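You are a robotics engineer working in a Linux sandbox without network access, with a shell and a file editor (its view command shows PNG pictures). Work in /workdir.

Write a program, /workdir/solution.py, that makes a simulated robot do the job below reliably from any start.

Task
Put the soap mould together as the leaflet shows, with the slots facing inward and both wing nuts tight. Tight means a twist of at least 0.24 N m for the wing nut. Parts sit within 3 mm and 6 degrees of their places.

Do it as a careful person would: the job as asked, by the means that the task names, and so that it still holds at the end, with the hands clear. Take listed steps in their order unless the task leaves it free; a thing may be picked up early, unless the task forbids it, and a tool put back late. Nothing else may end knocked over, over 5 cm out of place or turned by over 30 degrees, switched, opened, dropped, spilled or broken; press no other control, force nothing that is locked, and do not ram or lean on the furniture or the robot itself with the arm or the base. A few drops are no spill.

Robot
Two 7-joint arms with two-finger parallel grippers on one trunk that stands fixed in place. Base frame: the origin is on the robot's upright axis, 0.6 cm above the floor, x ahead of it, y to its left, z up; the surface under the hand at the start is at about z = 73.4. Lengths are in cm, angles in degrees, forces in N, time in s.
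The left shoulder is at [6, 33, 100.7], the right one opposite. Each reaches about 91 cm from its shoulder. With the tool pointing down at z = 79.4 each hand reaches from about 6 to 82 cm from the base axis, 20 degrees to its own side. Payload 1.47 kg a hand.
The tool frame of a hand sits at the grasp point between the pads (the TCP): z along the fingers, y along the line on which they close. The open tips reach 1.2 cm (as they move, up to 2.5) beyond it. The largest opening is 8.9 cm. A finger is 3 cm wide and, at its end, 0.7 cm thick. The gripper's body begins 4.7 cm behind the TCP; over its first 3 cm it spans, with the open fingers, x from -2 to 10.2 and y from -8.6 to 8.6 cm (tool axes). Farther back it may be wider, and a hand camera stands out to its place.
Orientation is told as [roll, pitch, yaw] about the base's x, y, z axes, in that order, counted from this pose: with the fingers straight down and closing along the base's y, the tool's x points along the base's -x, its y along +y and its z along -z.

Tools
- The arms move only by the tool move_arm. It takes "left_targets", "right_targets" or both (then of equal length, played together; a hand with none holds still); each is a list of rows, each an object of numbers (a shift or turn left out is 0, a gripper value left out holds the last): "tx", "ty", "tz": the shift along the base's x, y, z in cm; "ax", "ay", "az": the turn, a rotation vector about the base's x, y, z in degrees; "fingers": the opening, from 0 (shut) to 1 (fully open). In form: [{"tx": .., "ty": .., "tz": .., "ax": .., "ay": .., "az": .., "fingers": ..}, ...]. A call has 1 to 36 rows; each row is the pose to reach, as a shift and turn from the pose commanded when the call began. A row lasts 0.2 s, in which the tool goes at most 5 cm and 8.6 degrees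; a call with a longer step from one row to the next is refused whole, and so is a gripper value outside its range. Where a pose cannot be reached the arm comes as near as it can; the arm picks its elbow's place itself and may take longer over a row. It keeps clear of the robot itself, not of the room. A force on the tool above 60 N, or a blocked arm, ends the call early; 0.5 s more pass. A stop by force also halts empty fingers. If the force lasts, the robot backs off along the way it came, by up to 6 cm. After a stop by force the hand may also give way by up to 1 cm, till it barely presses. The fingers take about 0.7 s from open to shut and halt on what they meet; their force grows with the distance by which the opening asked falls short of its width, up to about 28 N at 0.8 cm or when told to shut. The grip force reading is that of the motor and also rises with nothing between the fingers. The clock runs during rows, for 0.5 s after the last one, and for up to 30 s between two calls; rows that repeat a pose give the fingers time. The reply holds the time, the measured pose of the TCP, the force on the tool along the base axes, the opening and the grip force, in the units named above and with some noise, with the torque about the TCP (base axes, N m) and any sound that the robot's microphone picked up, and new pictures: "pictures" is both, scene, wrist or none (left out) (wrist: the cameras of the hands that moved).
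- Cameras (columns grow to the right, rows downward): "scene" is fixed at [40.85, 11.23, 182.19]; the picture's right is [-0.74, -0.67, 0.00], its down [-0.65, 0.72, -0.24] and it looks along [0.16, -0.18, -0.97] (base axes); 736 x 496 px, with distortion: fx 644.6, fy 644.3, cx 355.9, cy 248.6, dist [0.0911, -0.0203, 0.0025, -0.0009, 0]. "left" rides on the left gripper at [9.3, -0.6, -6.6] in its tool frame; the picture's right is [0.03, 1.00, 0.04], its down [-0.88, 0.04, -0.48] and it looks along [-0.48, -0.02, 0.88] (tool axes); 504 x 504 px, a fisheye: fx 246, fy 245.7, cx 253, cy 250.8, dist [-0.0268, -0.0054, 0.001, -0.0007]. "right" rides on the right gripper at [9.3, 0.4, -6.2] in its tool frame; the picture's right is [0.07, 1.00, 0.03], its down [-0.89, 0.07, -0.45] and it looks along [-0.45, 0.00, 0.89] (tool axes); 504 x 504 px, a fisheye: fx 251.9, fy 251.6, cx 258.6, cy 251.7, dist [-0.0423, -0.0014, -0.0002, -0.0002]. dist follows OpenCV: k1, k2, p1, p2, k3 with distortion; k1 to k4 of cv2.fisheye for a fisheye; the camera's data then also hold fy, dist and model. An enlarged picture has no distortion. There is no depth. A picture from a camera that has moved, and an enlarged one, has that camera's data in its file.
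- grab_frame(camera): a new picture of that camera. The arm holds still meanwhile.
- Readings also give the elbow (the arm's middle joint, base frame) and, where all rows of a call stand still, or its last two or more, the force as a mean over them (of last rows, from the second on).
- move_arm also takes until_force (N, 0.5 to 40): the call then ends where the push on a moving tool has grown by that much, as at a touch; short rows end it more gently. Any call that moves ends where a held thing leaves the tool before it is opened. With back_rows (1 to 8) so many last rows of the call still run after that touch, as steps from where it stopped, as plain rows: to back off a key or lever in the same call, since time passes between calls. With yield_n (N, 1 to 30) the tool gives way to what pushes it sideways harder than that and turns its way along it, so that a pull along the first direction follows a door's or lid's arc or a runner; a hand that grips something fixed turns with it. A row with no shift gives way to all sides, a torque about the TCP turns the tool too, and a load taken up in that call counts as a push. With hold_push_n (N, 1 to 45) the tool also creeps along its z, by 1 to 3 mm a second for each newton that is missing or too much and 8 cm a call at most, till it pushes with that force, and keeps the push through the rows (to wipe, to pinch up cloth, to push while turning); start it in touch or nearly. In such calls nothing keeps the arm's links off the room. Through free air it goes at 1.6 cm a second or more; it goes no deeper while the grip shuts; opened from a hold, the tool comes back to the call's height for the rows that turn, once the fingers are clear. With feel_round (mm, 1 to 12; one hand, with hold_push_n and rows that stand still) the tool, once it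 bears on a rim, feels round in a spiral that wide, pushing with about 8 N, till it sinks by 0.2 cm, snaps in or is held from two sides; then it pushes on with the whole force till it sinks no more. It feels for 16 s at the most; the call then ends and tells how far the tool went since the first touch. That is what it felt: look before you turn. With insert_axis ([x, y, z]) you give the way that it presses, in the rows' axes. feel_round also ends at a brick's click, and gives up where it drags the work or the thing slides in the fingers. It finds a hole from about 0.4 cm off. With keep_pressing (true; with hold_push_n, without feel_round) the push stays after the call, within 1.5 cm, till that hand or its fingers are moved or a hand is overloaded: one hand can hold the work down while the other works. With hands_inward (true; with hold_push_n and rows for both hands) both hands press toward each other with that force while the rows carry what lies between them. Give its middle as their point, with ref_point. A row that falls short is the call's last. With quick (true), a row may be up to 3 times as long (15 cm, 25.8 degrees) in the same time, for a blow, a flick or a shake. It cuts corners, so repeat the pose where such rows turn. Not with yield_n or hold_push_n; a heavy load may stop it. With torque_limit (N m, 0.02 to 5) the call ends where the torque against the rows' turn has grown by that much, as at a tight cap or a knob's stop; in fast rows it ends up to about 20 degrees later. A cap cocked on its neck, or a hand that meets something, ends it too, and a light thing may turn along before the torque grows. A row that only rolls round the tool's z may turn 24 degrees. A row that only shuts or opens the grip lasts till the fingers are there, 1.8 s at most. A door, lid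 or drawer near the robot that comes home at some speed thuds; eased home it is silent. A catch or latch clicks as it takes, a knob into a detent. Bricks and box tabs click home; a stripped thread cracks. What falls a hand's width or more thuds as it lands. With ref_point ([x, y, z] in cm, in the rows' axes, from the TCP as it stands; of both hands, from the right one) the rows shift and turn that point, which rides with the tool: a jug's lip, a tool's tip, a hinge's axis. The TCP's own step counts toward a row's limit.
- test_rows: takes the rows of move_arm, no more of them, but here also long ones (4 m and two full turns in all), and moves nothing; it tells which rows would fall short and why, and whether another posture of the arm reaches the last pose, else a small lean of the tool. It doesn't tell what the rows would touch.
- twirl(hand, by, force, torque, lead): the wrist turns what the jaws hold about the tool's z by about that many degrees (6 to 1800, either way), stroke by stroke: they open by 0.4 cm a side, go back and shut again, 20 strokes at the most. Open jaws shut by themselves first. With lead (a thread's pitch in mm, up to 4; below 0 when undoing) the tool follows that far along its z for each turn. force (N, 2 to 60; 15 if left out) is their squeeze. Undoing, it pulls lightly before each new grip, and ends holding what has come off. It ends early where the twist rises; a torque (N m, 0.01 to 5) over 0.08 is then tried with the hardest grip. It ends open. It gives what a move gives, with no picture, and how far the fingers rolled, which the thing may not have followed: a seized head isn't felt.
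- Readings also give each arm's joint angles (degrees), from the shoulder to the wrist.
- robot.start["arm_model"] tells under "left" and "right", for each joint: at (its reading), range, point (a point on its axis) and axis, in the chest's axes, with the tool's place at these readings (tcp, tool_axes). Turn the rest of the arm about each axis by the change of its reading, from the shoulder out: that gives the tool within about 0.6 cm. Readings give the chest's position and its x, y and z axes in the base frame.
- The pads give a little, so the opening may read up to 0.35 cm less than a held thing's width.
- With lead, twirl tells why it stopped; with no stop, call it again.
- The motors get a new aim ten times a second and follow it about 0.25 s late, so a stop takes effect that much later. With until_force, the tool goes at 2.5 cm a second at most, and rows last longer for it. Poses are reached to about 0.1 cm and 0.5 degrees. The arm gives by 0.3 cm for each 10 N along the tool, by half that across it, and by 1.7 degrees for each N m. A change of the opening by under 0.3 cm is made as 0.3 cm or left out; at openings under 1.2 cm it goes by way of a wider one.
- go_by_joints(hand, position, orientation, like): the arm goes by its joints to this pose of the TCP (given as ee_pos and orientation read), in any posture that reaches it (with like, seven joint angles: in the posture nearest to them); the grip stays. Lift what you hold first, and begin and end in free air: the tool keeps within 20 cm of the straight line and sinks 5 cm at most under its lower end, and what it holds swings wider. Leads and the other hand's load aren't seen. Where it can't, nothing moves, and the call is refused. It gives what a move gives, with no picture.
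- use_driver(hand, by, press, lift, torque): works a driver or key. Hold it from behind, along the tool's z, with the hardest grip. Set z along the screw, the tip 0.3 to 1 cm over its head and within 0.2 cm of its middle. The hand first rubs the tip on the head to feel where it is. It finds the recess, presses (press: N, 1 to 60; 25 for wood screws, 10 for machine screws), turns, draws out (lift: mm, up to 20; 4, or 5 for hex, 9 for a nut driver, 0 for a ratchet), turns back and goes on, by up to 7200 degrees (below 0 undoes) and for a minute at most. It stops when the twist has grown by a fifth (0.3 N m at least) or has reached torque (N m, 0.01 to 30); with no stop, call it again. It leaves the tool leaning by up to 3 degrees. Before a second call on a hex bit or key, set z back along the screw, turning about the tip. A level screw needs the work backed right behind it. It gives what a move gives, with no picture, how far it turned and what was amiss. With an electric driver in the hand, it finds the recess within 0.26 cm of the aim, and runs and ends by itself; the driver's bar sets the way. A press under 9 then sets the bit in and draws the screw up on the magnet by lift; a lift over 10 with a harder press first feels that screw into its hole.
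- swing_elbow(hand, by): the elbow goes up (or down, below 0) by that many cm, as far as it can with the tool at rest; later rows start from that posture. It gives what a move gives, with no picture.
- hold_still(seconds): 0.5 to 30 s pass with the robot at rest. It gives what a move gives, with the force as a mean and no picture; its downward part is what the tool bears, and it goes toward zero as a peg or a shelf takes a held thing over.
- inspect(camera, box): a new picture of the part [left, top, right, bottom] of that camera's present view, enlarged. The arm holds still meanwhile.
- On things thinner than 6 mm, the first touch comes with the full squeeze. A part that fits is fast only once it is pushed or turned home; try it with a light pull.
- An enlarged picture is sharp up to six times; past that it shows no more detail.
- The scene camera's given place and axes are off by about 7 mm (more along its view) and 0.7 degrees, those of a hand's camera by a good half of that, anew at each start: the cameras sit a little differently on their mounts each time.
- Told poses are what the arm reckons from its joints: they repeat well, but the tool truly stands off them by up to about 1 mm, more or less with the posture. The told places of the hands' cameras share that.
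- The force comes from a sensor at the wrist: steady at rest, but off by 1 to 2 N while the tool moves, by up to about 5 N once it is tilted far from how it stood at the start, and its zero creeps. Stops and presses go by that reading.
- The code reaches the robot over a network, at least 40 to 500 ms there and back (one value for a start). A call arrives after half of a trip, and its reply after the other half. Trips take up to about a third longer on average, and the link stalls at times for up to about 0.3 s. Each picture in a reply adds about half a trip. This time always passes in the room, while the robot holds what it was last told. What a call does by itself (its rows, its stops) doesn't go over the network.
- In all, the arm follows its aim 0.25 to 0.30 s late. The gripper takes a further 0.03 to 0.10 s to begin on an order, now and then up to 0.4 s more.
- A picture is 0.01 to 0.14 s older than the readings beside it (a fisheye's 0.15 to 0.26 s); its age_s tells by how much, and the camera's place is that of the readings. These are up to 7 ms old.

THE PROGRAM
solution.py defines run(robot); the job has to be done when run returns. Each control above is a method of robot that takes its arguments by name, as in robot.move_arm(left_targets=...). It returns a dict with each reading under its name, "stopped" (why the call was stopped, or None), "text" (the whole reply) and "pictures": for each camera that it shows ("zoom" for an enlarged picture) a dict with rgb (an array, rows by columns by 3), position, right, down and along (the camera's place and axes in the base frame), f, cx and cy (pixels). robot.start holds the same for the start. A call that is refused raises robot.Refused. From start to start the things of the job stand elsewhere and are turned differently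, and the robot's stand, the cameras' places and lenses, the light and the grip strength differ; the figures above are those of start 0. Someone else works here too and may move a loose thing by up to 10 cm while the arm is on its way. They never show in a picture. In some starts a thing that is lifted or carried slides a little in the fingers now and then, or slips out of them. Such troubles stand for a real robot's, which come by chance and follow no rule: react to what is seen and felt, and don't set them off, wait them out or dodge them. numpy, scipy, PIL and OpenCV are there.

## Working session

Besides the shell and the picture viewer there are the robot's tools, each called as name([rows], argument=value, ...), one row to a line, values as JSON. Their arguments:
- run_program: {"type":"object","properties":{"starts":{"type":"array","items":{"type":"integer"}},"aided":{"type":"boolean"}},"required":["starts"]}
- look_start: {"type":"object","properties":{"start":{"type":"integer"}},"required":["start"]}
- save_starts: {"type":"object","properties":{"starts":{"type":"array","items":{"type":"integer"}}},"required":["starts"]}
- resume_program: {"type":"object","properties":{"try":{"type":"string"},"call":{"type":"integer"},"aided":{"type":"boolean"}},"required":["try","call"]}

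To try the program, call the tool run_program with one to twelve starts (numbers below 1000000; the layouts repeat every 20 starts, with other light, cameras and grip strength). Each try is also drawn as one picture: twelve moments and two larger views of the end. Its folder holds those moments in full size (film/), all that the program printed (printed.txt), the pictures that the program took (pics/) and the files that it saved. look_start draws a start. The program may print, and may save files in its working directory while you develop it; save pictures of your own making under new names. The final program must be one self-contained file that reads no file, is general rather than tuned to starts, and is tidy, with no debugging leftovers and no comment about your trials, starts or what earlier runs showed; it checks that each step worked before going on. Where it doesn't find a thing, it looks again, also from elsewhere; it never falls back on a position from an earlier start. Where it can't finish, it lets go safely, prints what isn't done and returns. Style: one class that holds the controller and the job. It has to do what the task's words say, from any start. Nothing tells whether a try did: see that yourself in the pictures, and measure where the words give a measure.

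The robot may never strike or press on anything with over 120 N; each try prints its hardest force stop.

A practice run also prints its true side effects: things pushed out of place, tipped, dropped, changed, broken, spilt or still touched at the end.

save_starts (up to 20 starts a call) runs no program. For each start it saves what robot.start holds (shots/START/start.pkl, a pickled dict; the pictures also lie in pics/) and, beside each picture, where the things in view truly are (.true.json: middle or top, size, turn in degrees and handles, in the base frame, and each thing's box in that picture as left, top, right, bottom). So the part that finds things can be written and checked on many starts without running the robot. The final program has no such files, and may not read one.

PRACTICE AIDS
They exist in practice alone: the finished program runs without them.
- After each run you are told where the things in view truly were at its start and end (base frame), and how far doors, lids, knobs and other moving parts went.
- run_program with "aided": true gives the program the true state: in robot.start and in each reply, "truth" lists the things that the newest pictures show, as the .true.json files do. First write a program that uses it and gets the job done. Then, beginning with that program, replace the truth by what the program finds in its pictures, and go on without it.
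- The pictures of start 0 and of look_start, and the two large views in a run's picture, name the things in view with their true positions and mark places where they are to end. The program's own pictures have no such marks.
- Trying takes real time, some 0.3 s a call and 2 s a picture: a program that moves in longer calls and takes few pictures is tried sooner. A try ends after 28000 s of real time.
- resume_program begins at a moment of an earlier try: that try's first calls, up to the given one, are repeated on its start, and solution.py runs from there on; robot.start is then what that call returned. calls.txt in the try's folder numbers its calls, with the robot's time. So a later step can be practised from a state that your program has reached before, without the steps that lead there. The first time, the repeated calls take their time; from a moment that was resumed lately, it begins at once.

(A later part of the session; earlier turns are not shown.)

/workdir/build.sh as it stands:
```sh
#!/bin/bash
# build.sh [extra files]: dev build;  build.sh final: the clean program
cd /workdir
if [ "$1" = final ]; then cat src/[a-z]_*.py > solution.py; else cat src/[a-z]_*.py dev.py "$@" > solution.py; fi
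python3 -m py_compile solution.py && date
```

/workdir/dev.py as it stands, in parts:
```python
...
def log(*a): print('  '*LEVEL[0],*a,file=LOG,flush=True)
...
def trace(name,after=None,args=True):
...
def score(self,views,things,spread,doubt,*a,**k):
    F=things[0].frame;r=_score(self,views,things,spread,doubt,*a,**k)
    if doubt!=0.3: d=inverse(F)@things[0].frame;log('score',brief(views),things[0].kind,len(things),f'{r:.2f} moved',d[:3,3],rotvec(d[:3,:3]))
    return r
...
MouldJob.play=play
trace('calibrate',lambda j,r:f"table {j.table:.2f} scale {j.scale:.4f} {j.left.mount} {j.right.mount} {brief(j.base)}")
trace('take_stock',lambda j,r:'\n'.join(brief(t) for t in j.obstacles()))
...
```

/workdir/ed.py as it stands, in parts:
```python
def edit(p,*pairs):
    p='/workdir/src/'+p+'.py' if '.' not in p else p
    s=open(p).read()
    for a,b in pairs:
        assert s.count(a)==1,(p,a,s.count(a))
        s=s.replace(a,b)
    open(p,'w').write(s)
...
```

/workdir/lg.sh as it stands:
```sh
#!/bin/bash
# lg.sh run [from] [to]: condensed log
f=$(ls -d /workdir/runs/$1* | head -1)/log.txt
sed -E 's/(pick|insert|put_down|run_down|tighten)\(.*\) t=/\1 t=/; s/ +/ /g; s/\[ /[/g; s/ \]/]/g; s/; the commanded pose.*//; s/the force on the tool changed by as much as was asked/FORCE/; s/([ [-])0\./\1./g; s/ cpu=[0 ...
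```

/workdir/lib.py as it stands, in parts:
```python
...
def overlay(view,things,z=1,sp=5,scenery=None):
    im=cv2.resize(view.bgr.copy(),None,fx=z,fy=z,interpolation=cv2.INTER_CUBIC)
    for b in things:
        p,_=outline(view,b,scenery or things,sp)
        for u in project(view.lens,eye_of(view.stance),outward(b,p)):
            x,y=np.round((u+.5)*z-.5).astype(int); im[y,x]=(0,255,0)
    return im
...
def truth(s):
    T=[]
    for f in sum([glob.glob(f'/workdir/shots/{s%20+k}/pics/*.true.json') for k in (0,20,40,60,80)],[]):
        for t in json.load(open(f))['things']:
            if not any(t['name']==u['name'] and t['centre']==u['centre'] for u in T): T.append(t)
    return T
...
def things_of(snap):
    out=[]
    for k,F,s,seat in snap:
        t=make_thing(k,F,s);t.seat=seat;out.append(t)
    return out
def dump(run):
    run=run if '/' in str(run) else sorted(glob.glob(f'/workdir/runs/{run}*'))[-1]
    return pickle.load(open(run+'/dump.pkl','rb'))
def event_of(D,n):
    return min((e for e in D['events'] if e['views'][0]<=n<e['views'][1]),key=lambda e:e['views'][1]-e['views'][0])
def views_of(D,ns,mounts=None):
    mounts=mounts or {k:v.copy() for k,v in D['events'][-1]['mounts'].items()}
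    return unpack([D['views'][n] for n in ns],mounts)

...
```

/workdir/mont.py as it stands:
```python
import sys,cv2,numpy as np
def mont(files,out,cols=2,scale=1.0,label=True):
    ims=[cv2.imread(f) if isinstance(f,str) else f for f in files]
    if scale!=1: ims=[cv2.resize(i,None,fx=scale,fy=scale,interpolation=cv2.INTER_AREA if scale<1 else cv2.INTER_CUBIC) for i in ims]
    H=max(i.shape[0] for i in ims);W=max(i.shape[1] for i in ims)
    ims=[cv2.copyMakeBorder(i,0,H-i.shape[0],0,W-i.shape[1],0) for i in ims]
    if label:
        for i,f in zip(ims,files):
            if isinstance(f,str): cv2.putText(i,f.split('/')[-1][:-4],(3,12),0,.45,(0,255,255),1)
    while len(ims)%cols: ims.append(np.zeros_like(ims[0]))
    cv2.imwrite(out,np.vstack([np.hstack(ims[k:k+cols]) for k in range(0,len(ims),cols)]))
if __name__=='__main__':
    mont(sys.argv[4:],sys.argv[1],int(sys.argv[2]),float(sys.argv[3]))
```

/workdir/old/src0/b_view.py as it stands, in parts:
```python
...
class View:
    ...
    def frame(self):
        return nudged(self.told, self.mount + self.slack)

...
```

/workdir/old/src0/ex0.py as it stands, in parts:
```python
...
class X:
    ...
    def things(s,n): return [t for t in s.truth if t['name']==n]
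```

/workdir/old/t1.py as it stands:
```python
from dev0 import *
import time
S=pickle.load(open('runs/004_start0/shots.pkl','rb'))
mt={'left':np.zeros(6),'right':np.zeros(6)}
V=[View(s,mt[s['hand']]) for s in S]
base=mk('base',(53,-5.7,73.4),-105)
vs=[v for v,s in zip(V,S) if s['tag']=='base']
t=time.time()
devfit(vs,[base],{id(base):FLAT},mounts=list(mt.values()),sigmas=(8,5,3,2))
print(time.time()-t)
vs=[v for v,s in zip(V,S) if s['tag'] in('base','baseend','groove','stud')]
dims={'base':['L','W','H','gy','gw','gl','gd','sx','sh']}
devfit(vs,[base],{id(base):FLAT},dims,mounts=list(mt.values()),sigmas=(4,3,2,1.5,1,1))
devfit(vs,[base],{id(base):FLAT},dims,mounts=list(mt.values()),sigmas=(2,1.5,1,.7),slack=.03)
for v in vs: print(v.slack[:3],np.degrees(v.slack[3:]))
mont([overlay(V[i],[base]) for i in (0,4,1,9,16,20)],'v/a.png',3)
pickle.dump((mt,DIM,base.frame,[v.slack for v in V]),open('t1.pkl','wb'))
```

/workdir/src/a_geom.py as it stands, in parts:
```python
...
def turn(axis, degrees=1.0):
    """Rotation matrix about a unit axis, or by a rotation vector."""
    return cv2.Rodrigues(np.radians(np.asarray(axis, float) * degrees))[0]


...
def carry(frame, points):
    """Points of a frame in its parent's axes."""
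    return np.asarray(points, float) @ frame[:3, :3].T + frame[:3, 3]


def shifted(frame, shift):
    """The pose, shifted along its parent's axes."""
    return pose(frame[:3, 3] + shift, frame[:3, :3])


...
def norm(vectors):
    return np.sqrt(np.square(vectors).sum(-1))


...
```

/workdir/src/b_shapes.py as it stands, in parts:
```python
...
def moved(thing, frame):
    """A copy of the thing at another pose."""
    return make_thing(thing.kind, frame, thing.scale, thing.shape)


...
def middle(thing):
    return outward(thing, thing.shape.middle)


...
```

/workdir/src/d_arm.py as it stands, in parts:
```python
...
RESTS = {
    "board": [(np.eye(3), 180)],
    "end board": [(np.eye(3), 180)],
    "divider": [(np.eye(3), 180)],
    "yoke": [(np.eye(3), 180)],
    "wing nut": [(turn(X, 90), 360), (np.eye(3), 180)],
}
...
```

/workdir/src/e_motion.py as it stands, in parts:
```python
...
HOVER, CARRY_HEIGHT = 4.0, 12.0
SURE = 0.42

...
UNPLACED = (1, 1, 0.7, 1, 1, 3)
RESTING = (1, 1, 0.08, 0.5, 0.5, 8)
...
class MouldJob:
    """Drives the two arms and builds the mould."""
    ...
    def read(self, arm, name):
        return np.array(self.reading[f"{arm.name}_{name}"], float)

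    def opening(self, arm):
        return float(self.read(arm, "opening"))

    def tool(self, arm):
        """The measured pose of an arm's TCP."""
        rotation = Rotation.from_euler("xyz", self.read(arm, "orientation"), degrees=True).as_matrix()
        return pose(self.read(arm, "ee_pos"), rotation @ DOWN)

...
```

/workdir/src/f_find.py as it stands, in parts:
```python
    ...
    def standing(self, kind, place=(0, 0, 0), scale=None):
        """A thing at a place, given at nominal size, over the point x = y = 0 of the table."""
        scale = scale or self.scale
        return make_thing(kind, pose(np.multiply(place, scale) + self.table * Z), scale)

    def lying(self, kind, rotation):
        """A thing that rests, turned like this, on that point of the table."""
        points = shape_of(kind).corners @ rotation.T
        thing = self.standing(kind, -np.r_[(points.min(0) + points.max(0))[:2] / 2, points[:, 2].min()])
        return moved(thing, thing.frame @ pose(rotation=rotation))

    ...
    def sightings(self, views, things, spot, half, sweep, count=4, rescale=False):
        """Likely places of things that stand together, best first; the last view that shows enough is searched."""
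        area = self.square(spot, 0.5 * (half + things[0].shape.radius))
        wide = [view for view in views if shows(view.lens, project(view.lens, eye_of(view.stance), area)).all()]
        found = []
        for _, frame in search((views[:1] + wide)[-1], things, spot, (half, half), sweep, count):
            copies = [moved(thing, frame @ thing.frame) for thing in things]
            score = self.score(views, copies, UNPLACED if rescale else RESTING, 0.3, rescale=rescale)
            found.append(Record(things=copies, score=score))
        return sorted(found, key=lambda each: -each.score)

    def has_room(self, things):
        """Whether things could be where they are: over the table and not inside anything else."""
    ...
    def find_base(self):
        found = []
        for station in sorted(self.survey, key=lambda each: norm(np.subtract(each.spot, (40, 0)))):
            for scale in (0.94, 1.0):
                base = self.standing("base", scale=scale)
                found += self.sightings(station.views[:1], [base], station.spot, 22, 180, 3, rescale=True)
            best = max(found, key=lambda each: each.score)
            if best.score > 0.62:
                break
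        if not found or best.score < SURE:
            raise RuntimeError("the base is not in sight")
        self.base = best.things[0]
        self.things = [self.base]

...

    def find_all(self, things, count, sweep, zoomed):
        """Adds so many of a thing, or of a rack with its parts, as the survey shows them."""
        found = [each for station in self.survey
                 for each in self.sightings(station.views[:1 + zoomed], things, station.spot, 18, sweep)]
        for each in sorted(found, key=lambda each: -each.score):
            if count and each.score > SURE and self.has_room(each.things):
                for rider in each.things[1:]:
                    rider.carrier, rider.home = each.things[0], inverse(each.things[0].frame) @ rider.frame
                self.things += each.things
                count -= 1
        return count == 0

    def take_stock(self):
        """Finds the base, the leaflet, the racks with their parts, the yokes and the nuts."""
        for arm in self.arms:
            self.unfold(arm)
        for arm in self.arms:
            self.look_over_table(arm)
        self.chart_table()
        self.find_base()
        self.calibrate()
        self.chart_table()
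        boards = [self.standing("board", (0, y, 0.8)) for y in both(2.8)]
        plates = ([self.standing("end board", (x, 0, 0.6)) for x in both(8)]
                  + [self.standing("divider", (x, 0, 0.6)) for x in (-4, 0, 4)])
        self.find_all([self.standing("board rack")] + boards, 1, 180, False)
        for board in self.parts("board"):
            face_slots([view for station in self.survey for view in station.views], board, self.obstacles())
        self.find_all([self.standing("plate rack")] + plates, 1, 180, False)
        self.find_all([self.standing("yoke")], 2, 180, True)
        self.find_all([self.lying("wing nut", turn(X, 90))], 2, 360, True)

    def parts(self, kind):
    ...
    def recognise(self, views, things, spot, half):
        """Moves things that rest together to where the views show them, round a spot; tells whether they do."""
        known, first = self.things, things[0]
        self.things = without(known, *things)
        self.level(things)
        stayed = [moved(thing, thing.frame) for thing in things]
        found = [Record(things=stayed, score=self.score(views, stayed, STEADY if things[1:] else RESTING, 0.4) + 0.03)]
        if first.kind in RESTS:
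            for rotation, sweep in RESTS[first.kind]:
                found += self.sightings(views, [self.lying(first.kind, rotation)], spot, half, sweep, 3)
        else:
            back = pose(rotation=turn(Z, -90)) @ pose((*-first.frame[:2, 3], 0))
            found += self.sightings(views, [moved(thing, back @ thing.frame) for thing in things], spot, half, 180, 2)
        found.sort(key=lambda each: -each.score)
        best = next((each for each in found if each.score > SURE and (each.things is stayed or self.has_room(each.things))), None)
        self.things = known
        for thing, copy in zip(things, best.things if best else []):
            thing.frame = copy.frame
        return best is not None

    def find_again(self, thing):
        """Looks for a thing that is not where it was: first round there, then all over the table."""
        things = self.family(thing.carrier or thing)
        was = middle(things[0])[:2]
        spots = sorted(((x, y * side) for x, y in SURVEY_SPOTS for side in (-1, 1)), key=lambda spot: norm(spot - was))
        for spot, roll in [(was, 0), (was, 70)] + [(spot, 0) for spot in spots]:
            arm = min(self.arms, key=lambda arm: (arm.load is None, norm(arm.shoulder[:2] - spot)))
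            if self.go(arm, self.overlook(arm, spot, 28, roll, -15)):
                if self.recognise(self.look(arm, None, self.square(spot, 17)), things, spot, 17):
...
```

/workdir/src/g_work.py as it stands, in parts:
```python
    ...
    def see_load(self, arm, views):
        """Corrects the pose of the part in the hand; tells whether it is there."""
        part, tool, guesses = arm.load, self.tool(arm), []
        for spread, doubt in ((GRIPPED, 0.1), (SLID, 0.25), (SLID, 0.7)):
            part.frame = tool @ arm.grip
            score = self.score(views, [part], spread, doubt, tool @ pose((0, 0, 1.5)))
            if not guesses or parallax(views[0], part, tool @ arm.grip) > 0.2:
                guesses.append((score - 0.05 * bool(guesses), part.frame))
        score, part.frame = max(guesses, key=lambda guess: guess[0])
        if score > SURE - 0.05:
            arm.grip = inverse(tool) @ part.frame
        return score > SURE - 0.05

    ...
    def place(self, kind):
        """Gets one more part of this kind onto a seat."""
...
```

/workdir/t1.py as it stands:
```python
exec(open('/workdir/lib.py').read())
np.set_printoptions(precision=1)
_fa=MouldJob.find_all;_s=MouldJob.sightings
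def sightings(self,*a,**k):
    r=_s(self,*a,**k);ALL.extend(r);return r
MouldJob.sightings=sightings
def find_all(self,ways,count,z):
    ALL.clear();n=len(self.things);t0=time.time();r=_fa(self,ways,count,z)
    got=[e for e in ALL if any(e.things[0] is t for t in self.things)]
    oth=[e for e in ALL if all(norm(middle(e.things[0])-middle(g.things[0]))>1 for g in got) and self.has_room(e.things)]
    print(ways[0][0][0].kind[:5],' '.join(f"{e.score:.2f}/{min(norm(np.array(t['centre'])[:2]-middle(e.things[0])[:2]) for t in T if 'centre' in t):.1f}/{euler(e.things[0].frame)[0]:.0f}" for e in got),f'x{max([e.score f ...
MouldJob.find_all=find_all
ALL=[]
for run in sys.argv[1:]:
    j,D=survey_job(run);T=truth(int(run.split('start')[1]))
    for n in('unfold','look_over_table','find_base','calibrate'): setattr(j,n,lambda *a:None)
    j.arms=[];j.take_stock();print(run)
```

```bash
cd /workdir && cat ed.py && python3 - <<'EOF'
from ed import *
edit('d_arm',('"wing nut": [(turn(X, 90), 360), (np.eye(3), 180)],','"wing nut": [(turn(X, 90), 360), (turn(X, 118), 360), (np.eye(3), 180)],'))
edit('e_motion',("SURE = 0.42","SURE = 0.35"))
edit('f_find',("""        return sorted(found, key=lambda each: -each.score)

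""","""        found.sort(key=lambda each: -each.score)
        return [self.hopped(views, found[0], UNPLACED if rescale else RESTING)] + found[1:]

    def hopped(self, views, found, spread):
        \"\"\"A sighting of a big thing, or a better one close by: its repeating edges can catch a fit beside its place.\"\"\"
        while found.things[0].shape.radius > 8 and 0.05 < found.score < 0.5:
            tries = [[moved(thing, shifted(thing.frame, found.things[0].frame[:3, :3] @ (side * hop))) for thing in found.things]
                     for hop, side in product((1.1 * X, 2.3 * X, 1.1 * Y), (-1, 1))]
            best = max((Record(things=things, score=self.score(views, things, spread, 0.3)) for things in tries), key=lambda each: each.score)
            if best.score < found.score + 0.05:
                break
            found = best
        return found

"""),
("if best.score > 0.62:","if best.score > 0.55:"),
("""    def find_all(self, things, count, sweep, zoomed):
        \"\"\"Adds so many of a thing, or of a rack with its parts, as the survey shows them.\"\"\"
        found = [each for station in self.survey
""","""    def find_all(self, ways, count, zoomed):
        \"\"\"Adds so many of a thing, or of a rack with its parts, as the survey shows them resting in any of these ways.\"\"\"
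        found = [each for station, (things, sweep) in product(self.survey, ways)
"""),
("""self.find_all([self.standing("board rack")] + boards, 1, 180, False)""","""self.find_all([([self.standing("board rack")] + boards, 180)], 1, False)"""),
("""        self.find_all([self.standing("plate rack")] + plates, 1, 180, False)
        self.find_all([self.standing("yoke")], 2, 180, True)
        self.find_all([self.lying("wing nut", turn(X, 90))], 2, 360, True)
""","""        self.find_all([([self.standing("plate rack")] + plates, 180)], 1, False)
        for kind in ("yoke", "wing nut"):
            self.find_all([([self.lying(kind, rotation)], sweep) for rotation, sweep in RESTS[kind]], 2, True)
"""))
EOF
for r in 019_start1 019_start2 019_start13 019_start14 014_start0; do OMP_NUM_THREADS=1 python3 t1.py runs/$r > /tmp/o_$r 2>&1 & done; wait; cat /tmp/o_0*
```

```text
def edit(p,*pairs):
    p='/workdir/src/'+p+'.py' if '.' not in p else p
    s=open(p).read()
    for a,b in pairs:
        assert s.count(a)==1,(p,a,s.count(a))
        s=s.replace(a,b)
    open(p,'w').write(s)
def cut(p,a,b,new):
    p='/workdir/src/'+p+'.py' if '.' not in p else p
    s=open(p).read();i=s.index(a);j=s.index(b,i) if b else len(s)
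    open(p,'w').write(s[:i]+new+s[j:])
board 0.64/0.1/0 x0.10 19s | plate 0.69/0.1/-0 x0.02 16s | yoke 0.67/0.0/-0 0.67/0.1/-0 x0.01 5s | wing  0.71/0.1/90 0.69/0.0/90 x0.24 11s | runs/014_start0
board 0.63/0.1/1 x0.02 19s | plate 0.72/0.1/0 x0.02 17s | yoke 0.66/0.1/0 0.64/0.1/0 x0.01 5s | wing  0.68/0.1/90 0.73/0.1/90 x0.14 11s | runs/019_start1
board 0.57/0.1/0 x0.00 28s | plate 0.69/0.2/0 x0.00 19s | yoke 0.68/0.1/-0 0.65/0.1/-0 x0.01 5s | wing  0.67/0.1/90 0.72/0.0/90 x0.37 6s | runs/019_start13
board 0.60/0.2/-0 x0.00 28s | plate 0.63/0.2/0 x0.03 28s | yoke 0.67/0.1/0 0.63/0.1/-0 x0.01 3s | wing  0.66/0.2/90 0.60/0.1/90 x0.18 4s | runs/019_start14
board 0.63/0.1/0 x0.09 28s | plate 0.65/0.2/-0 x0.00 24s | yoke 0.71/0.1/0 0.64/0.0/0 x0.00 3s | wing  0.71/0.2/90 0.69/0.1/90 x0.38 5s | runs/019_start2
```

```bash
cd /workdir && python3 - <<'EOF'
exec(open('/workdir/lib.py').read())
T=truth(1);print([t['name'] for t in T]);print(T[3])
EOF
python3 - <<'EOF'
from ed import *
edit('/workdir/dev.py',("trace('calibrate'","""_look=MouldJob.look
def look(self,arm,*p):
    r=_look(self,arm,*p)
    T=[t for t in self.reading.get('truth') or [] if 'centre' in t] if isinstance(self.reading.get('truth'),list) else []
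    DUMP['views'][-1]['truth']=self.reading.get('truth');DUMP['views'][-1]['tool']=self.tool(arm)
    if arm.load and T:
        t=min(T,key=lambda t:norm(t['centre']-middle(arm.load)));log('TRUE',t['name'],(t['centre']-middle(arm.load))@self.tool(arm)[:3,:3],t.get('size'),'open',self.opening(arm))
    return r
MouldJob.look=look
trace('calibrate'"""))
edit('g_work',("score - 0.05 * bool(guesses)","score - 0.1 * bool(guesses)"))
edit('f_find',("""STEADY if things[1:] else RESTING, 0.4) + 0.03)]
""","""STEADY if things[1:] else RESTING, 0.4) + 0.03)]
        found.append(self.hopped(views, found[0], RESTING))
"""))
EOF
./build.sh
```

```text
['mould base', 'slotted board', 'end board', 'wooden yoke', 'slotted board', 'end board', 'wooden yoke', 'white divider', 'white divider', 'white divider', 'wing nut', 'wing nut', 'board rack', 'divider rack']
{'name': 'wooden yoke', 'centre': [59.0, -37.5, 75.3], 'size': [2.2, 10.1, 2.4], 'yaw': -25.0, 'tilt': 0, 'foot_top_z': [74.1, 76.5], 'box': [509, 156, 568, 176]}
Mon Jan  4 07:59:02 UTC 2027
```

run_program(starts=[1,2,4,5,6,7,13,14], aided=true)

```text
start 1: the program ran to its end; ended at 1123 s after 567 calls; force stops 0; side effects: none; picture: runs/020_start1/film.png
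truly, at the start (base frame, cm): mould base middle [51.7, -4.6, 79.0], turned 103.0 degrees; slotted board middle [64.0, -3.0, 77.8], turned -89.0 degrees; end board middle [64.0, 31.7, 77.2], turned 131.0 degrees; wooden yoke middle [59.0, -37.5, 75.3], turned -25.0 degrees; slotted board middle [69.6, -2.9, 77.8], turned -89.0 degrees; end board middle [74.3, 19.7, 77.2], turned 131.0 degrees; wooden yoke middle [67.5, -46.9, 75.3], turned -77.0 degrees; white divider middle [66.6, 28.7, 78.1], turned 131.0 degrees; white divider middle [69.2, 25.7, 78.1], turned 131.0 degrees; white divider middle [71.7, 22.7, 78.1], turned 131.0 degrees; wing nut middle [39.7, -22.6, 74.9], turned -18.0 degrees; wing nut middle [45.6, -33.2, 74.9], turned -28.0 degrees; board rack middle [66.8, -2.9, 75.3], turned -89.0 degrees; divider rack middle [69.2, 25.7, 75.3], turned -49.0 degrees
truly, at the end (base frame, cm): mould base middle [37.3, 1.2, 79.0], turned 34.0 degrees; slotted board middle [35.5, 4.0, 78.3], turned -146.0 degrees; end board middle [47.1, 7.7, 78.8], turned 34.0 degrees; wooden yoke middle [25.8, -6.4, 81.2], turned -146.0 degrees; slotted board middle [39.1, -1.5, 78.3], turned 34.0 degrees; end board middle [27.5, -5.3, 78.8], turned 34.0 degrees; wooden yoke middle [48.8, 8.8, 81.2], turned -146.0 degrees; white divider middle [37.3, 1.2, 79.6], turned 34.0 degrees; white divider middle [42.0, 4.4, 79.6], turned 33.0 degrees; white divider middle [32.5, -2.0, 79.6], turned 34.0 degrees; wing nut middle [25.8, -6.4, 83.5], turned -81.0 degrees; wing nut middle [48.8, 8.9, 83.5], turned -103.0 degrees; board rack middle [66.8, -2.9, 75.3], turned -89.0 degrees; divider rack middle [69.2, 25.7, 75.3], turned -49.0 degrees
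wing nut: it does not come tight
ine 1516, in place
    raise RuntimeError(f"a {kind} could not be fitted")
RuntimeError: a wing nut could not be fitted

start 2: the program ran to its end; ended at 770 s after 410 calls; force stops 0; side effects: none; picture: runs/020_start2/film.png
truly, at the start (base frame, cm): mould base middle [45.1, 21.8, 78.9], turned 88.0 degrees; slotted board middle [61.2, 9.0, 77.8], turned -83.0 degrees; end board middle [60.2, 51.9, 77.2], turned 105.0 degrees; wooden yoke middle [70.8, -10.3, 75.4], turned 163.0 degrees; slotted board middle [66.4, 9.6, 77.8], turned -83.0 degrees; end board middle [64.0, 37.4, 77.2], turned 105.0 degrees; wooden yoke middle [53.2, -9.8, 75.4], turned 53.0 degrees; white divider middle [61.1, 48.3, 78.1], turned 105.0 degrees; white divider middle [62.1, 44.6, 78.1], turned -76.0 degrees; white divider middle [63.1, 41.0, 78.1], turned 105.0 degrees; wing nut middle [43.7, 0.1, 75.0], turned -63.0 degrees; wing nut middle [45.3, -17.1, 75.0], turned -166.0 degrees; board rack middle [63.8, 9.3, 75.4], turned -83.0 degrees; divider rack middle [62.1, 44.6, 75.4], turned -75.0 degrees
truly, at the end (base frame, cm): mould base middle [44.6, 21.8, 78.9], turned 88.0 degrees; slotted board middle [41.4, 22.0, 78.3], turned -92.0 degrees; end board middle [44.3, 10.6, 78.7], turned 88.0 degrees; wooden yoke middle [70.0, -10.5, 75.3], turned 154.0 degrees; slotted board middle [47.8, 21.8, 78.3], turned 88.0 degrees; end board middle [45.0, 33.1, 78.7], turned 88.0 degrees; wooden yoke middle [44.2, 8.7, 81.1], turned 88.0 degrees; white divider middle [44.6, 21.9, 79.6], turned 88.0 degrees; white divider middle [44.4, 16.5, 79.6], turned -92.0 degrees; white divider middle [44.8, 27.3, 79.6],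 turned 88.0 degrees; wing nut middle [43.7, 0.1, 75.0], turned -63.0 degrees; wing nut middle [45.3, -17.1, 75.0], turned -166.0 degrees; divider rack middle [62.1, 44.7, 75.4], turned -75.0 degrees
yoke: it slipped out of the fingers
 1195, in find_again
    raise RuntimeError(f"the {thing.kind} is not in sight")
RuntimeError: the yoke is not in sight

start 4: the program ran to its end; ended at 493 s after 253 calls; force stops 0; side effects: mould end is still touched; picture: runs/020_start4/film.png
truly, at the start (base frame, cm): mould base middle [43.9, -3.3, 79.4], turned -100.0 degrees; slotted board middle [53.9, -4.8, 78.3], turned -95.0 degrees; end board middle [57.1, 35.4, 77.6], turned 75.0 degrees; wooden yoke middle [47.4, -28.7, 75.8], turned 99.0 degrees; slotted board middle [59.4, -5.3, 78.3], turned -95.0 degrees; end board middle [53.0, 20.3, 77.6], turned 75.0 degrees; wooden yoke middle [29.4, -20.2, 75.8], turned 100.0 degrees; white divider middle [56.1, 31.6, 78.5], turned -106.0 degrees; white divider middle [55.0, 27.9, 78.5], turned 75.0 degrees; white divider middle [54.0, 24.1, 78.5], turned 75.0 degrees; wing nut middle [28.1, -34.6, 75.4], turned 70.0 degrees; wing nut middle [61.5, -31.7, 75.4], turned 171.0 degrees; divider rack middle [55.0, 27.9, 75.8], turned -105.0 degrees; board rack middle [56.6, -5.1, 75.8], turned -95.0 degrees
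truly, at the end (base frame, cm): mould base middle [43.9, -3.3, 79.4], turned -100.0 degrees; slotted board middle [40.7, -2.7, 78.8], turned -100.0 degrees; end board middle [46.0, 8.3, 85.4], turned 80.0 degrees; wooden yoke middle [47.4, -28.7, 75.8], turned 99.0 degrees; slotted board middle [47.2, -3.9, 78.8], turned 80.0 degrees; end board middle [42.1, -14.9, 79.2], turned 80.0 degrees; wooden yoke middle [29.4, -20.2, 75.8], turned 100.0 degrees; white divider middle [56.1, 31.6, 78.5], turned -106.0 degrees; white divider middle [55.0, 27.9, 78.5], turned 75.0 degrees; white divider middle [54.0, 24.1, 78.5], turned 75.0 degrees; wing nut middle [28.1, -34.6, 75.4], turned 70.0 degrees; wing nut middle [61.5, -31.7, 75.4], turned 171.0 degrees; board rack middle [56.2, -5.0, 75.8], turned -93.0 degrees; divider rack middle [55.0, 27.9, 75.8], turned -105.0 degrees; leaflet middle [77.5, 4.6, 88.3], turned -85.0 degrees
board: it slipped out of the fingers
end board: it sits badly in the fingers
ne 1516, in place
    raise RuntimeError(f"a {kind} could not be fitted")
RuntimeError: a end board could not be fitted

start 5: the program ran to its end; ended at 428 s after 230 calls; force stops 0; side effects: mould end is still touched; picture: runs/020_start5/film.png
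truly, at the start (base frame, cm): mould base middle [46.7, 5.4, 78.7], turned -70.0 degrees; slotted board middle [64.3, 10.6, 77.5], turned -83.0 degrees; end board middle [50.8, 43.5, 76.9], turned 90.0 degrees; wooden yoke middle [46.4, -24.1, 75.0], turned -90.0 degrees; slotted board middle [69.7, 11.3, 77.5], turned -83.0 degrees; end board middle [50.7, 27.6, 76.9], turned 90.0 degrees; wooden yoke middle [64.6, -19.9, 75.0], turned 172.0 degrees; white divider middle [50.8, 39.5, 77.8], turned 90.0 degrees; white divider middle [50.8, 35.6, 77.8], turned 90.0 degrees; white divider middle [50.8, 31.6, 77.8], turned 90.0 degrees; wing nut middle [44.4, -31.3, 74.6], turned 44.0 degrees; wing nut middle [61.6, -9.4, 74.6], turned 25.0 degrees; divider rack middle [50.8, 35.6, 75.0], turned -90.0 degrees
truly, at the end (base frame, cm): mould base middle [46.2, 6.5, 78.7], turned -70.0 degrees; slotted board middle [43.1, 5.3, 78.0], turned -70.0 degrees; end board middle [42.3, 17.5, 84.9], turned 110.0 degrees; wooden yoke middle [46.4, -24.1, 75.0], turned -90.0 degrees; slotted board middle [49.3, 7.5, 78.0], turned 110.0 degrees; end board middle [50.2, -4.7, 78.5], turned 110.0 degrees; wooden yoke middle [64.6, -19.9, 75.0], turned 172.0 degrees; white divider middle [50.8, 39.5, 77.8], turned 90.0 degrees; white divider middle [50.8, 35.5, 77.8], turned 90.0 degrees; white divider middle [50.8, 31.6, 77.8], turned 90.0 degrees; wing nut middle [44.4, -31.3, 74.6], turned 44.0 degrees; wing nut middle [61.6, -9.4, 74.6], turned 25.0 degrees; divider rack middle [50.8, 35.5, 75.0], turned -90.0 degrees; board rack middle [67.0, 10.9, 75.0], turned -83.0 degrees
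end board: it sits badly in the fingers
ne 1516, in place
    raise RuntimeError(f"a {kind} could not be fitted")
RuntimeError: a end board could not be fitted

start 6: the program ran to its end; ended at 225 s after 112 calls; force stops 0; side effects: none; picture: runs/020_start6/film.png
truly, at the start (base frame, cm): mould base middle [46.7, -4.5, 79.0], turned -93.0 degrees; slotted board middle [62.9, -4.9, 77.9], turned -84.0 degrees; end board middle [62.5, 30.3, 77.3], turned 99.0 degrees; wooden yoke middle [47.7, -31.4, 75.5], turned 153.0 degrees; slotted board middle [68.1, -2.9, 77.9], turned -84.0 degrees; end board middle [64.8, 15.5, 77.3], turned 99.0 degrees; wooden yoke middle [56.5, -27.4, 75.5], turned 32.0 degrees; white divider middle [63.1, 26.6, 78.1], turned 99.0 degrees; white divider middle [63.6, 22.9, 78.1], turned 99.0 degrees; white divider middle [64.2, 19.2, 78.1], turned 99.0 degrees; wing nut middle [74.6, -24.8, 75.1], turned -16.0 degrees; wing nut middle [40.2, -38.0, 75.1], turned -48.0 degrees; divider rack middle [63.6, 22.9, 75.5], turned -81.0 degrees; board rack middle [65.5, -4.6, 75.5], turned -84.0 degrees
truly, at the end (base frame, cm): mould base middle [46.7, -4.5, 79.0], turned -93.0 degrees; slotted board middle [62.9, -4.9, 77.9], turned -84.0 degrees; end board middle [62.5, 30.3, 77.3], turned 99.0 degrees; wooden yoke middle [47.7, -31.4, 75.5], turned 153.0 degrees; slotted board middle [68.1, -2.9, 77.9], turned -84.0 degrees; end board middle [64.8, 15.5, 77.3], turned 99.0 degrees; wooden yoke middle [56.5, -27.4, 75.5], turned 32.0 degrees; white divider middle [63.1, 26.6, 78.1], turned 99.0 degrees; white divider middle [63.6, 22.9, 78.1], turned 99.0 degrees; white divider middle [64.2, 19.2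, 78.1], turned 99.0 degrees; wing nut middle [74.6, -24.8, 75.1], turned -16.0 degrees; wing nut middle [40.2, -38.0, 75.1], turned -48.0 degrees; board rack middle [65.5, -4.6, 75.5], turned -84.0 degrees; divider rack middle [63.6, 22.9, 75.5], turned -81.0 degrees; leaflet middle [87.1, 4.9, 88.7], turned -92.0 degrees
olution.py", line 1491, in choose
    raise RuntimeError(f"no {kind} can be taken")
RuntimeError: no board can be taken

start 7: the program ran to its end; ended at 1085 s after 538 calls; force stops 0; side effects: none; picture: runs/020_start7/film.png
truly, at the start (base frame, cm): mould base middle [40.7, -9.5, 78.8], turned -92.0 degrees; slotted board middle [55.3, 0.7, 77.7], turned -85.0 degrees; end board middle [43.2, 28.3, 77.0], turned 88.0 degrees; wooden yoke middle [46.3, -53.8, 75.2], turned 77.0 degrees; slotted board middle [60.7, 1.1, 77.7], turned -85.0 degrees; end board middle [42.7, 12.8, 77.0], turned 88.0 degrees; wooden yoke middle [62.1, -33.5, 75.2], turned 6.0 degrees; white divider middle [43.1, 24.4, 77.9], turned 88.0 degrees; white divider middle [42.9, 20.5, 77.9], turned 88.0 degrees; white divider middle [42.8, 16.7, 77.9], turned 88.0 degrees; wing nut middle [29.8, -33.2, 74.8], turned -163.0 degrees; wing nut middle [58.4, -49.2, 74.8], turned -7.0 degrees; divider rack middle [42.9, 20.5, 75.2], turned -92.0 degrees; board rack middle [58.0, 0.9, 75.2], turned -85.0 degrees; leaflet middle [77.1, -5.2, 87.7], turned -86.0 degrees
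truly, at the end (base frame, cm): mould base middle [40.7, -9.5, 78.8], turned -92.0 degrees; slotted board middle [37.4, -9.4, 78.2], turned -92.0 degrees; end board middle [40.3, -21.1, 78.6], turned 88.0 degrees; wooden yoke middle [40.2, -23.0, 81.0], turned 88.0 degrees; slotted board middle [44.0, -9.7, 78.2], turned 88.0 degrees; end board middle [41.1, 2.0, 78.6], turned 88.0 degrees; wooden yoke middle [41.2, 4.0, 81.0], turned 88.0 degrees; white divider middle [41.0, -4.0, 79.5], turned 87.0 degrees; white divider middle [40.6, -15.1, 79.5], turned 87.0 degrees; white divider middle [40.8, -9.5, 79.5], turned 88.0 degrees; wing nut middle [40.2, -23.0, 83.2], turned 139.0 degrees; wing nut middle [41.2, 4.0, 83.2], turned 0.0 degrees
wing nut: it slipped out of the fingers

start 13: the program ran to its end; ended at 428 s after 202 calls; force stops 0; side effects: mould end is still touched; picture: runs/020_start13/film.png
truly, at the start (base frame, cm): mould base middle [46.6, 9.0, 78.3], turned -100.0 degrees; slotted board middle [63.9, 10.4, 77.2], turned -92.0 degrees; end board middle [67.8, 46.8, 76.5], turned 73.0 degrees; wooden yoke middle [85.0, -8.6, 74.6], turned 55.0 degrees; slotted board middle [69.4, 10.2, 77.2], turned -92.0 degrees; end board middle [63.1, 31.5, 76.5], turned 73.0 degrees; wooden yoke middle [54.6, -31.0, 74.6], turned -76.0 degrees; white divider middle [66.6, 42.9, 77.4], turned 73.0 degrees; white divider middle [65.5, 39.1, 77.4], turned 73.0 degrees; white divider middle [64.3, 35.3, 77.4], turned 73.0 degrees; wing nut middle [51.8, -19.8, 74.2], turned 116.0 degrees; wing nut middle [76.9, -4.9, 74.2], turned -43.0 degrees; board rack middle [66.7, 10.3, 74.6], turned -92.0 degrees; divider rack middle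 [65.5, 39.1, 74.6], turned -107.0 degrees
truly, at the end (base frame, cm): mould base middle [46.6, 9.0, 78.3], turned -100.0 degrees; slotted board middle [43.2, 9.6, 77.7], turned -100.0 degrees; end board middle [48.5, 20.8, 84.2], turned 80.0 degrees; wooden yoke middle [85.0, -8.6, 74.6], turned 55.0 degrees; slotted board middle [49.8, 8.4, 77.7], turned 80.0 degrees; end board middle [44.4, -2.8, 78.1], turned 79.0 degrees; wooden yoke middle [54.6, -31.0, 74.6], turned -76.0 degrees; white divider middle [66.6, 42.9, 77.4], turned 73.0 degrees; white divider middle [65.4, 39.1, 77.4], turned 73.0 degrees; white divider middle [64.3, 35.3, 77.4], turned 73.0 degrees; wing nut middle [51.8, -19.8, 74.2], turned 116.0 degrees; wing nut middle [76.9, -4.9, 74.2], turned -43.0 degrees; board rack middle [66.7, 10.3, 74.6], turned -92.0 degrees; divider rack middle [65.4, 39.1, 74.6], turned -107.0 degrees; leaflet middle [84.2, 23.0, 86.4], turned -91.0 degrees
end board: it sits badly in the fingers
ne 1516, in place
    raise RuntimeError(f"a {kind} could not be fitted")
RuntimeError: a end board could not be fitted

start 14: the program ran to its end; ended at 722 s after 370 calls; force stops 0; side effects: mould nut is still touched; picture: runs/020_start14/film.png
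truly, at the start (base frame, cm): mould base middle [56.4, 3.1, 78.6], turned -111.0 degrees; slotted board middle [71.3, 5.5, 77.4], turned -83.0 degrees; end board middle [66.2, 42.6, 76.8], turned 64.0 degrees; wooden yoke middle [73.8, -40.7, 74.9], turned -139.0 degrees; slotted board middle [76.8, 6.2, 77.4], turned -83.0 degrees; end board middle [59.3, 28.4, 76.8], turned 64.0 degrees; wooden yoke middle [51.9, -30.4, 74.9], turned 59.0 degrees; white divider middle [64.5, 39.0, 77.7], turned 64.0 degrees; white divider middle [62.8, 35.5, 77.7], turned 64.0 degrees; white divider middle [61.1, 32.0, 77.7], turned 64.0 degrees; wing nut middle [85.6, -23.2, 74.5], turned -15.0 degrees; wing nut middle [73.8, -21.3, 74.5], turned 178.0 degrees
truly, at the end (base frame, cm): mould base middle [56.4, 3.1, 78.6], turned -111.0 degrees; slotted board middle [53.4, 4.3, 77.9], turned -111.0 degrees; end board middle [52.3, -7.8, 78.4], turned 69.0 degrees; wooden yoke middle [61.3, 16.0, 80.8], turned -111.0 degrees; slotted board middle [59.6, 2.0, 77.9], turned 69.0 degrees; end board middle [60.7, 14.1, 78.4], turned 69.0 degrees; wooden yoke middle [51.5, -9.7, 80.8], turned 69.0 degrees; white divider middle [58.6, 8.5, 79.3], turned 69.0 degrees; white divider middle [54.5, -2.2, 79.3], turned 69.0 degrees; white divider middle [56.5, 3.2, 79.3], turned 69.0 degrees; wing nut middle [85.6, -23.2, 74.5], turned -15.0 degrees; wing nut middle [51.6, -9.4, 91.2], turned -141.0 degrees; board rack middle [74.0, 5.8, 74.9], turned -83.0 degrees
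wing nut: it has moved
wing nut: it sits badly in the fingers
ine 1516, in place
    raise RuntimeError(f"a {kind} could not be fitted")
RuntimeError: a wing nut could not be fitted
```

```bash
cd /workdir && grep -E "twist|tighten\(" runs/020_start1/log.txt runs/020_start7/log.txt runs/019_start1/log.txt -h | sed -E 's/tighten\(.*\) t=/tighten t=/; s/ +/ /g; s/([0-9]\.[0-9]{3})[0-9]*/\1/g' | cut -c1-100; for s in 2 4 7; do echo == $s; n=$(./lg.sh 020_start$s | grep -n "slipped" | head -1 | cut -d: -f1); ./lg.sh 020_start$s $((n-7)) $((n+6)) 200; done
```

```text
 tighten t=870 call=432 cpu=85
 twist 0.109 -3.1 0.32 [-2.7 -1.7 8.4] 3.881
 twist 0.19 8.3 0.32 [-2.3 -1.9 8.3] 3.861
 twist 0.27 20.1 0.37 [-2.9 -1.9 8.5] 3.831
 twist 0.369 29.5 0.37 [-2.4 -2.2 8.1] 3.801
 tighten t=1094 call=548 cpu=92
 twist 0.149 38.8 0.32 [-2. -1.4 7.3] 3.858
 twist 0.21 49.9 0.32 [-1.1 -2.5 8.8] 3.858
 twist 0.269 60.8 0.32 [-2. -2.5 8.6] 3.858
 twist 0.28 70.4 0.32 [-1.5 -2.1 8.3] 3.858
 twist 0.289 78.5 0.37 [-0.6 -0.7 8. ] 3.858
 twist 0.25 85.8 0.32 [0.5 0. 7.5] 3.858
 twist 0.311 97.0 0.32 [-1.2 -0.8 8.2] 3.848
 twist 0.199 101.6 0.32 [-0.6 -0.6 7.5] 3.838
 twist 0.201 113.1 0.32 [-1.2 -0.1 8. ] 3.838
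 twist 0.201 124.1 0.32 [-0.3 0.8 7.5] 3.828
 twist 0.27 135.6 0.32 [-0.4 -0.7 7.7] 3.828
 twist 0.251 144.6 0.32 [ 0.5 -0.2 7.4] 3.838
 tighten t=865 call=425 cpu=94
 twist 0.1 -19.4 0.32 [-2.8 -0.9 7.8] 3.834
 twist 0.12 -9.6 0.32 [-3.1 -0.7 7.9] 3.834
 twist 0.2 0.3 0.32 [-3.7 -0.6 7.9] 3.834
 twist 0.26 10.5 0.32 [-2.1 -1. 6.4] 3.824
 twist 0.339 19.6 0.32 [-3.6 -1.3 9.2] 3.824
 twist 0.36 22.3 0.36 [-3.3 -0.5 7. ] 3.824
 tighten t=1055 call=522 cpu=104
 twist 0.1 14.8 0.32 [-3.2 -4. 9.2] 3.916
 twist 0.18 26.5 0.32 [-3.1 -3.4 9.2] 3.916
 twist 0.21 38.2 0.32 [-2.1 -2.7 7.2] 3.906
 twist 0.35 49.7 0.32 [-2.1 -3.3 7.6] 3.906
 tighten t=873 call=439 cpu=77
 twist 0.169 3.8 0.32 [-3.8 -1.2 8.5] 3.941
 twist 0.239 15.3 0.32 [-3.8 -1.4 8.1] 3.921
 twist 0.349 26.8 0.39 [-3.4 -1.6 8.3] 3.901
 twist 0.359 29.8 0.44 [-1.3 -1.7 7.2] 3.881
== 2
212: place(yoke) t=644 call=339
213: plan -> plan(right pt[. . 1.9] at<[70.51 -11.15 78.36][-.3 50. -106.6]> to<[44.21 35. 84.1][. 49.7 178.1]> seat 1 cost 5.26) 
214: pick t=644 call=339
215: score [v112 v113] yoke 1 .70 moved [-.03 .03 .01] [-.12 -.03 -.32]
216: set_fingers -> 2.06 
217: insert t=667 call=350
218: ! 351 stopped in row 5 (right hand): the held thing left the tool
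219: MISHAP it slipped out of the fingers
220: MISHAP it slipped out of the fingers
221: find_again(yoke<[70.82 -10.38 89.8][-.1 .3 163.1]>) t=669 call=351
222: score [v114 v115] yoke 1 .03 moved [.48 .37 -.01] [. . .35]
223: recognise -> False 
224: score [v116 v117] yoke 1 .00 moved [.04 .38 .] [. . 7.69]
225: recognise -> False 
== 4
46: plan -> plan(right pt[. . 4.7] at<[59.65 -5.25 80.39][-.1 . 85.7]> to<[47.46 -3.84 81.01][-.3 -.6 -99.5]> seat 0 cost .35) 
47: pick t=276 call=140
48: score [v48 v49] board rack 2 .38 moved [.05 .44 -.31] [-.63 -.18 .13]
49: score [v48 v49] board 1 .49 moved [.1 -.03 -.03] [-.22 -.82 .06]
50: set_fingers -> 1.16 
51: insert t=301 call=150
52: ! 151 stopped in row 5 (right hand): the held thing left the tool
53: MISHAP it slipped out of the fingers
54: MISHAP it slipped out of the fingers
55: find_again(board<[59.05 -5.23 86.37][.7 -.5 -91.9]>) t=303 call=151
56: score [v50 v51] board 1 .08 moved [.16 -.1 .01] [. -.11 1.98]
57: recognise -> False 
58: score [v52 v53] board 1 .08 moved [-.26 .07 .02] [-.06 -.2 1.35]
59: recognise -> False 
== 7
189: set_fingers -> 5.32 
190: plan -> plan(right pt[. . 1.7] at<[39.99 -70.04 77.27][. . 29.8]> to<[41.2 3.86 85.42][.2 .3 -1.9]> seat 1 cost .07) 
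191: pick t=698 call=342
192: score [v103 v104] wing nut 1 .71 moved [-.5 -.05 .09] [.07 -.15 .94]
193: set_fingers -> 3.67 
194: insert t=722 call=353
195: ! 354 stopped in row 13 (right hand): the held thing left the tool
196: MISHAP it slipped out of the fingers
197: MISHAP it slipped out of the fingers
198: find_again(wing nut<[40.44 -57.89 85.99][.5 -. 176.1]>) t=726 call=354
199: score [v105 v106] wing nut 1 .02 moved [-.21 -.43 -.] [-. -.01 -.13]
200: plan -> plan(right pt[. . 1.7] at<[30.19 -59.34 77.27][-. . -118.2]> to<[40.31 -23.15 85.34][-.3 .2 -91.9]> seat 0 cost .50) 
201: pick t=733 call=359
202: score [v107 v108] wing nut 1 .64 moved [.09 -.04 .09] [-.41 .12 5.27]
```

```bash
cd /workdir && for s in 1 2 4 5 7 13 14; do echo == $s; grep -A3 TRUE runs/020_start$s/log.txt | sed -E 's/ +/ /g; s/\[ /[/g; s/ \]/]/g; s/([ [-])0\./\1./g' | awk '/TRUE/{sub(/ \[[0-9., ]*\] open/," o");printf "\n%s |",$0} /score/{for(i=1;i<=NF;i++) if($i=="moved") printf " %s",$(i-1)}' | sed 's/ TRUE //; s/slotted //; s/white //; s/wooden //'; echo; done | grep -v '^$' | paste - - | column -t -s$'\t'
```

```text
bash: column: command not found
```

```bash
cd /workdir && cat > tr.sh <<'EOF'
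#!/bin/bash
for r in "$@"; do echo -n "== $r"; grep -A3 TRUE /workdir/runs/$r/log.txt | sed -E 's/ +/ /g; s/\[ /[/g; s/ \]/]/g; s/([ [-])0\./\1./g' | awk '/TRUE/{sub(/ \[[0-9., ]*\] open.*/,"");printf ";%s",$0} /score/{for(i=1;i<=NF;i++) if($i=="moved") printf " %s",$(i-1)}' | sed 's/ TRUE //g; s/slotted //g; s/white //g; s/wooden //g'; echo; done
EOF
chmod +x tr.sh; ./tr.sh 020_start{1,2,4,5,7,13,14}
```

```text
== 020_start1;board [.08 -.07 .17] .53 .55 .56;board [.08 .09 .19] .53 .52 .53;end board [.12 .04 -.07] .45 .48 .50;end board [.06 -.09 -.1] .46 .59 .59;divider [.01 .06 -.01] .69 .77 .77;divider [-.04 .08 -.04] .62 .83 .78;divider [-. -.08 .01] .57 .83 .83;yoke [.02 -. .16] .60 .60 .60;yoke [.04 .02 .17] .66 .66 .65;wing nut [.11 -.08 .04] .77 .77 .77;wing nut [.1 -. .08] .73 .73 .73
== 020_start2;board [.08 . .] .57 .57 .57;board [-.05 .02 .03] .59 .61 .62;end board [.04 .03 -.06] .58 .66 .66;end board [.14 -.02 .31] .31 .64 .66;end board [.19 .01 -.06] .66 .63 .63;divider [.1 .01 -.02] .63 .75 .75;divider [-.29 .08 .67] .70 .67 .65;divider [-.27 -.06 .7] .72 .70 .70;divider [-.23 .01 .69] .72 .71 .72;divider [-.25 . .67] .69 .67 .66;divider [-.24 .03 .65] .68 .66 .66;divider [.04 .03 .56] .52 .75 .75;divider [-.07 -.01 .13] .61 .75 .75;yoke [.02 -. .13] .67 .68 .47
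== 020_start4;board [.03 .03 -.85] .56 .54 .31;board [-.06 -.2 -.87] .54 .53 .57;board [-.04 .04 -.93] .60 .58 .39;board [-. -.28 -.82] .59 .59 .43;board [-.06 -.18 -.86] .60 .60 .42;end board [.13 .03 .19] .27 .62 .62;end board [.06 -.02 -.04] .58 .61 .60;end board [.07 .02 .07] .27 .59 .58
== 020_start5;board [-.04 .03 .06] .48 .43 .42;board [.08 -.07 .67] .39 .46 .49;board [.14 -. .52] .41 .48 .49;board [.12 -. .5] .25 .49 .49;board [-.03 .02 .27] .50 .49 .50;end board [.01 . .08] .41 .54 .53;end board [.01 -.01 .04] .29 .45 .44
== 020_start7;board [.04 -.04 .04] .49 .46 .47;board [-.02 .02 .01] .46 .46 .47;end board [.04 .02 -.05] .53 .59 .59;end board [-.04 .02 .21] .46 .50 .50;divider [.05 . -.] .56 .78 .78;divider [.09 .05 .07] .64 .77 .77;divider [.07 -.01 -.02] .69 .83 .83;yoke [-.02 .01 -.01] .61 .61 .34;yoke [-.03 -.07 .22] .48 .65 .44;wing nut [.07 -.02 .] .73 .73 .73;wing nut [-.05 .07 -.03] .72 .73 .73
== 020_start13;board [.03 .02 -.01] .59 .59 .60;board [-.01 .02 .48] .47 .64 .63;end board [.08 .05 -.03] .59 .64 .64;end board [-.06 -.04 .17] .30 .54 .55
== 020_start14;board [-.04 .06 .09] .51 .42 .42;board [.02 -.05 .15] .47 .40 .38;end board [.04 -.02 .07] .55 .61 .61;end board [-.1 -.05 .19] .43 .37 .39;divider [-.01 -.01 .08] .51 .69 .69;divider [.05 -. .02] .55 .70 .70;divider [-.01 -.04 .08] .47 .65 .65;yoke [-.06 .08 .39] .63 .67 .45;yoke [.05 -.09 .01] .52 .53 .40;yoke [-.08 -.08 5.03] .13 .15 .13
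```

```bash
cd /workdir && cat > t2.py <<'EOF'
exec(open('/workdir/lib.py').read())
np.set_printoptions(precision=2)
for s in (2,4,5,7,13,14):
    D=dump(f'runs/020_start{s}');o=[]
    for n,v in enumerate(D['views']):
        if v.get('truth') and n>2 and D['views'][n-2]['sid']==v['sid']:
            t=min((t for t in v['truth'] if 'centre' in t),key=lambda t:norm(t['centre']-carry(v['tool'],(0,0,3))))
            o.append(f"{n}:{t['name'].split()[-1][:3] if t['name']!='end board' else 'end'} {t['tilt']}")
    print(s,' '.join(o))
EOF
python3 t2.py; n=$(./lg.sh 020_start14 | grep -n "place(wing" | head -1 | cut -d: -f1); ./lg.sh 020_start14 $n $((n+34)) 170
```

```text
2 42:boa 1 49:boa 1 56:end 1 63:end 4 66:end 2 73:div 0 76:div 2 79:div 2 82:div 3 85:div 2 88:div 2 95:div 0 102:div 0 109:yok 0
4 42:boa 0 45:boa 1 60:boa 1 63:boa 0 66:boa 0 73:end 3 76:end 1 83:end 2
5 42:boa 0 49:boa 0 52:boa 0 55:boa 1 58:boa 1 65:end 0 72:end 1
7 42:boa 0 49:boa 0 56:end 0 63:end 2 70:div 0 77:div 0 84:div 0 91:yok 1 98:yok 1 111:nut 1 120:nut 0
13 42:boa 0 49:boa 1 56:end 1 63:end 5
14 42:boa 0 49:boa 0 56:end 0 63:end 1 70:div 0 77:div 0 84:div 1 91:yok 2 98:yok 0 111:yok 0
174: place(wing nut) t=621 call=324
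175: plan -> None 
176: plan -> None 
177: plan -> plan(right pt[. . 1.7] at<[73.66 -20.18 76.81][. 40. 117.2]> to<[56.93 -35.61 76.44][-. -40. 120.]> seat None cost 4.63) 
178: pick t=621 call=324
179: score [v101 v102] wing nut 1 .76 moved [.07 -.05 -.02] [-.21 1.54 .17]
180: set_fingers -> 3.53 
181: put_down t=648 call=335
182: lower -> .114 entry .00 short .00 F [-.4 -.1 2.7] off [-.04 -.06] [-. -.14 -.]
183: set_fingers -> 5.35 
184: plan -> plan(right pt[. . 1.7] at<[56.07 -34. 77.07][. . -60.]> to<[51.55 -9.59 85.42][-. -.3 -51.]> seat 0 cost .02) 
185: pick t=664 call=340
186: score [v103 v104] wing nut 1 .65 moved [.87 .05 .04] [-.36 .04 -2.13]
187: MISHAP it has moved
188: find_again(wing nut<[55.33 -34.48 73.81][-.4 . -152.1]>) t=677 call=346
189: score [v105 v106] wing nut 1 .79 moved [.05 -.03 .] [-.01 -. .02]
190: plan -> plan(right pt[. . 1.7] at<[55.28 -34.48 77.07][-. . -62.1]> to<[51.55 -9.59 85.42][-. -.3 -51.]> seat 0 cost .03) 
191: pick t=687 call=351
192: score [v107 v108] wing nut 1 .65 moved [-.02 .03 .04] [-.4 .12 .21]
193: set_fingers -> 3.71 
194: insert t=715 call=363
195: TRUE wooden yoke [-.08 -.08 5.03] [2.2, 10.0, 2.4] open 1.89
196: score [v109 v110 v111] wing nut 1 .13 moved [.03 .02 .] [.11 .03 -.]
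197: score [v109 v110 v111] wing nut 1 .15 moved [.11 .81 -.81] [18.59 .07 -.1]
198: score [v109 v110 v111] wing nut 1 .13 moved [.12 .98 -1.05] [17.97 -.04 -.11]
199: MISHAP it sits badly in the fingers
200: MISHAP it sits badly in the fingers
201: Traceback (most recent call last):
202: File "solution.py", line 1618, in run
203: else: JOB.run()
204: ~~~~~~~^^
205: File "solution.py", line 1522, in run
206: self.place(kind)
207: ~~~~~~~~~~^^^^^^
208: File "solution.py", line 1563, in g
```

```bash
cd /workdir && cat > t2.py <<'EOF'
exec(open('/workdir/lib.py').read())
ims=[]
for s,n in ((14,110),(2,75),(13,62),(2,115),(4,51),(4,48)):
    D=dump(f'runs/020_start{s}');v=views_of(D,[n])[0];ims.append(overlay(v,things_of(event_of(D,n)['after'])))
mont(ims,'v/a.png',3,1)
EOF
python3 t2.py
```

```text
(no output)
```

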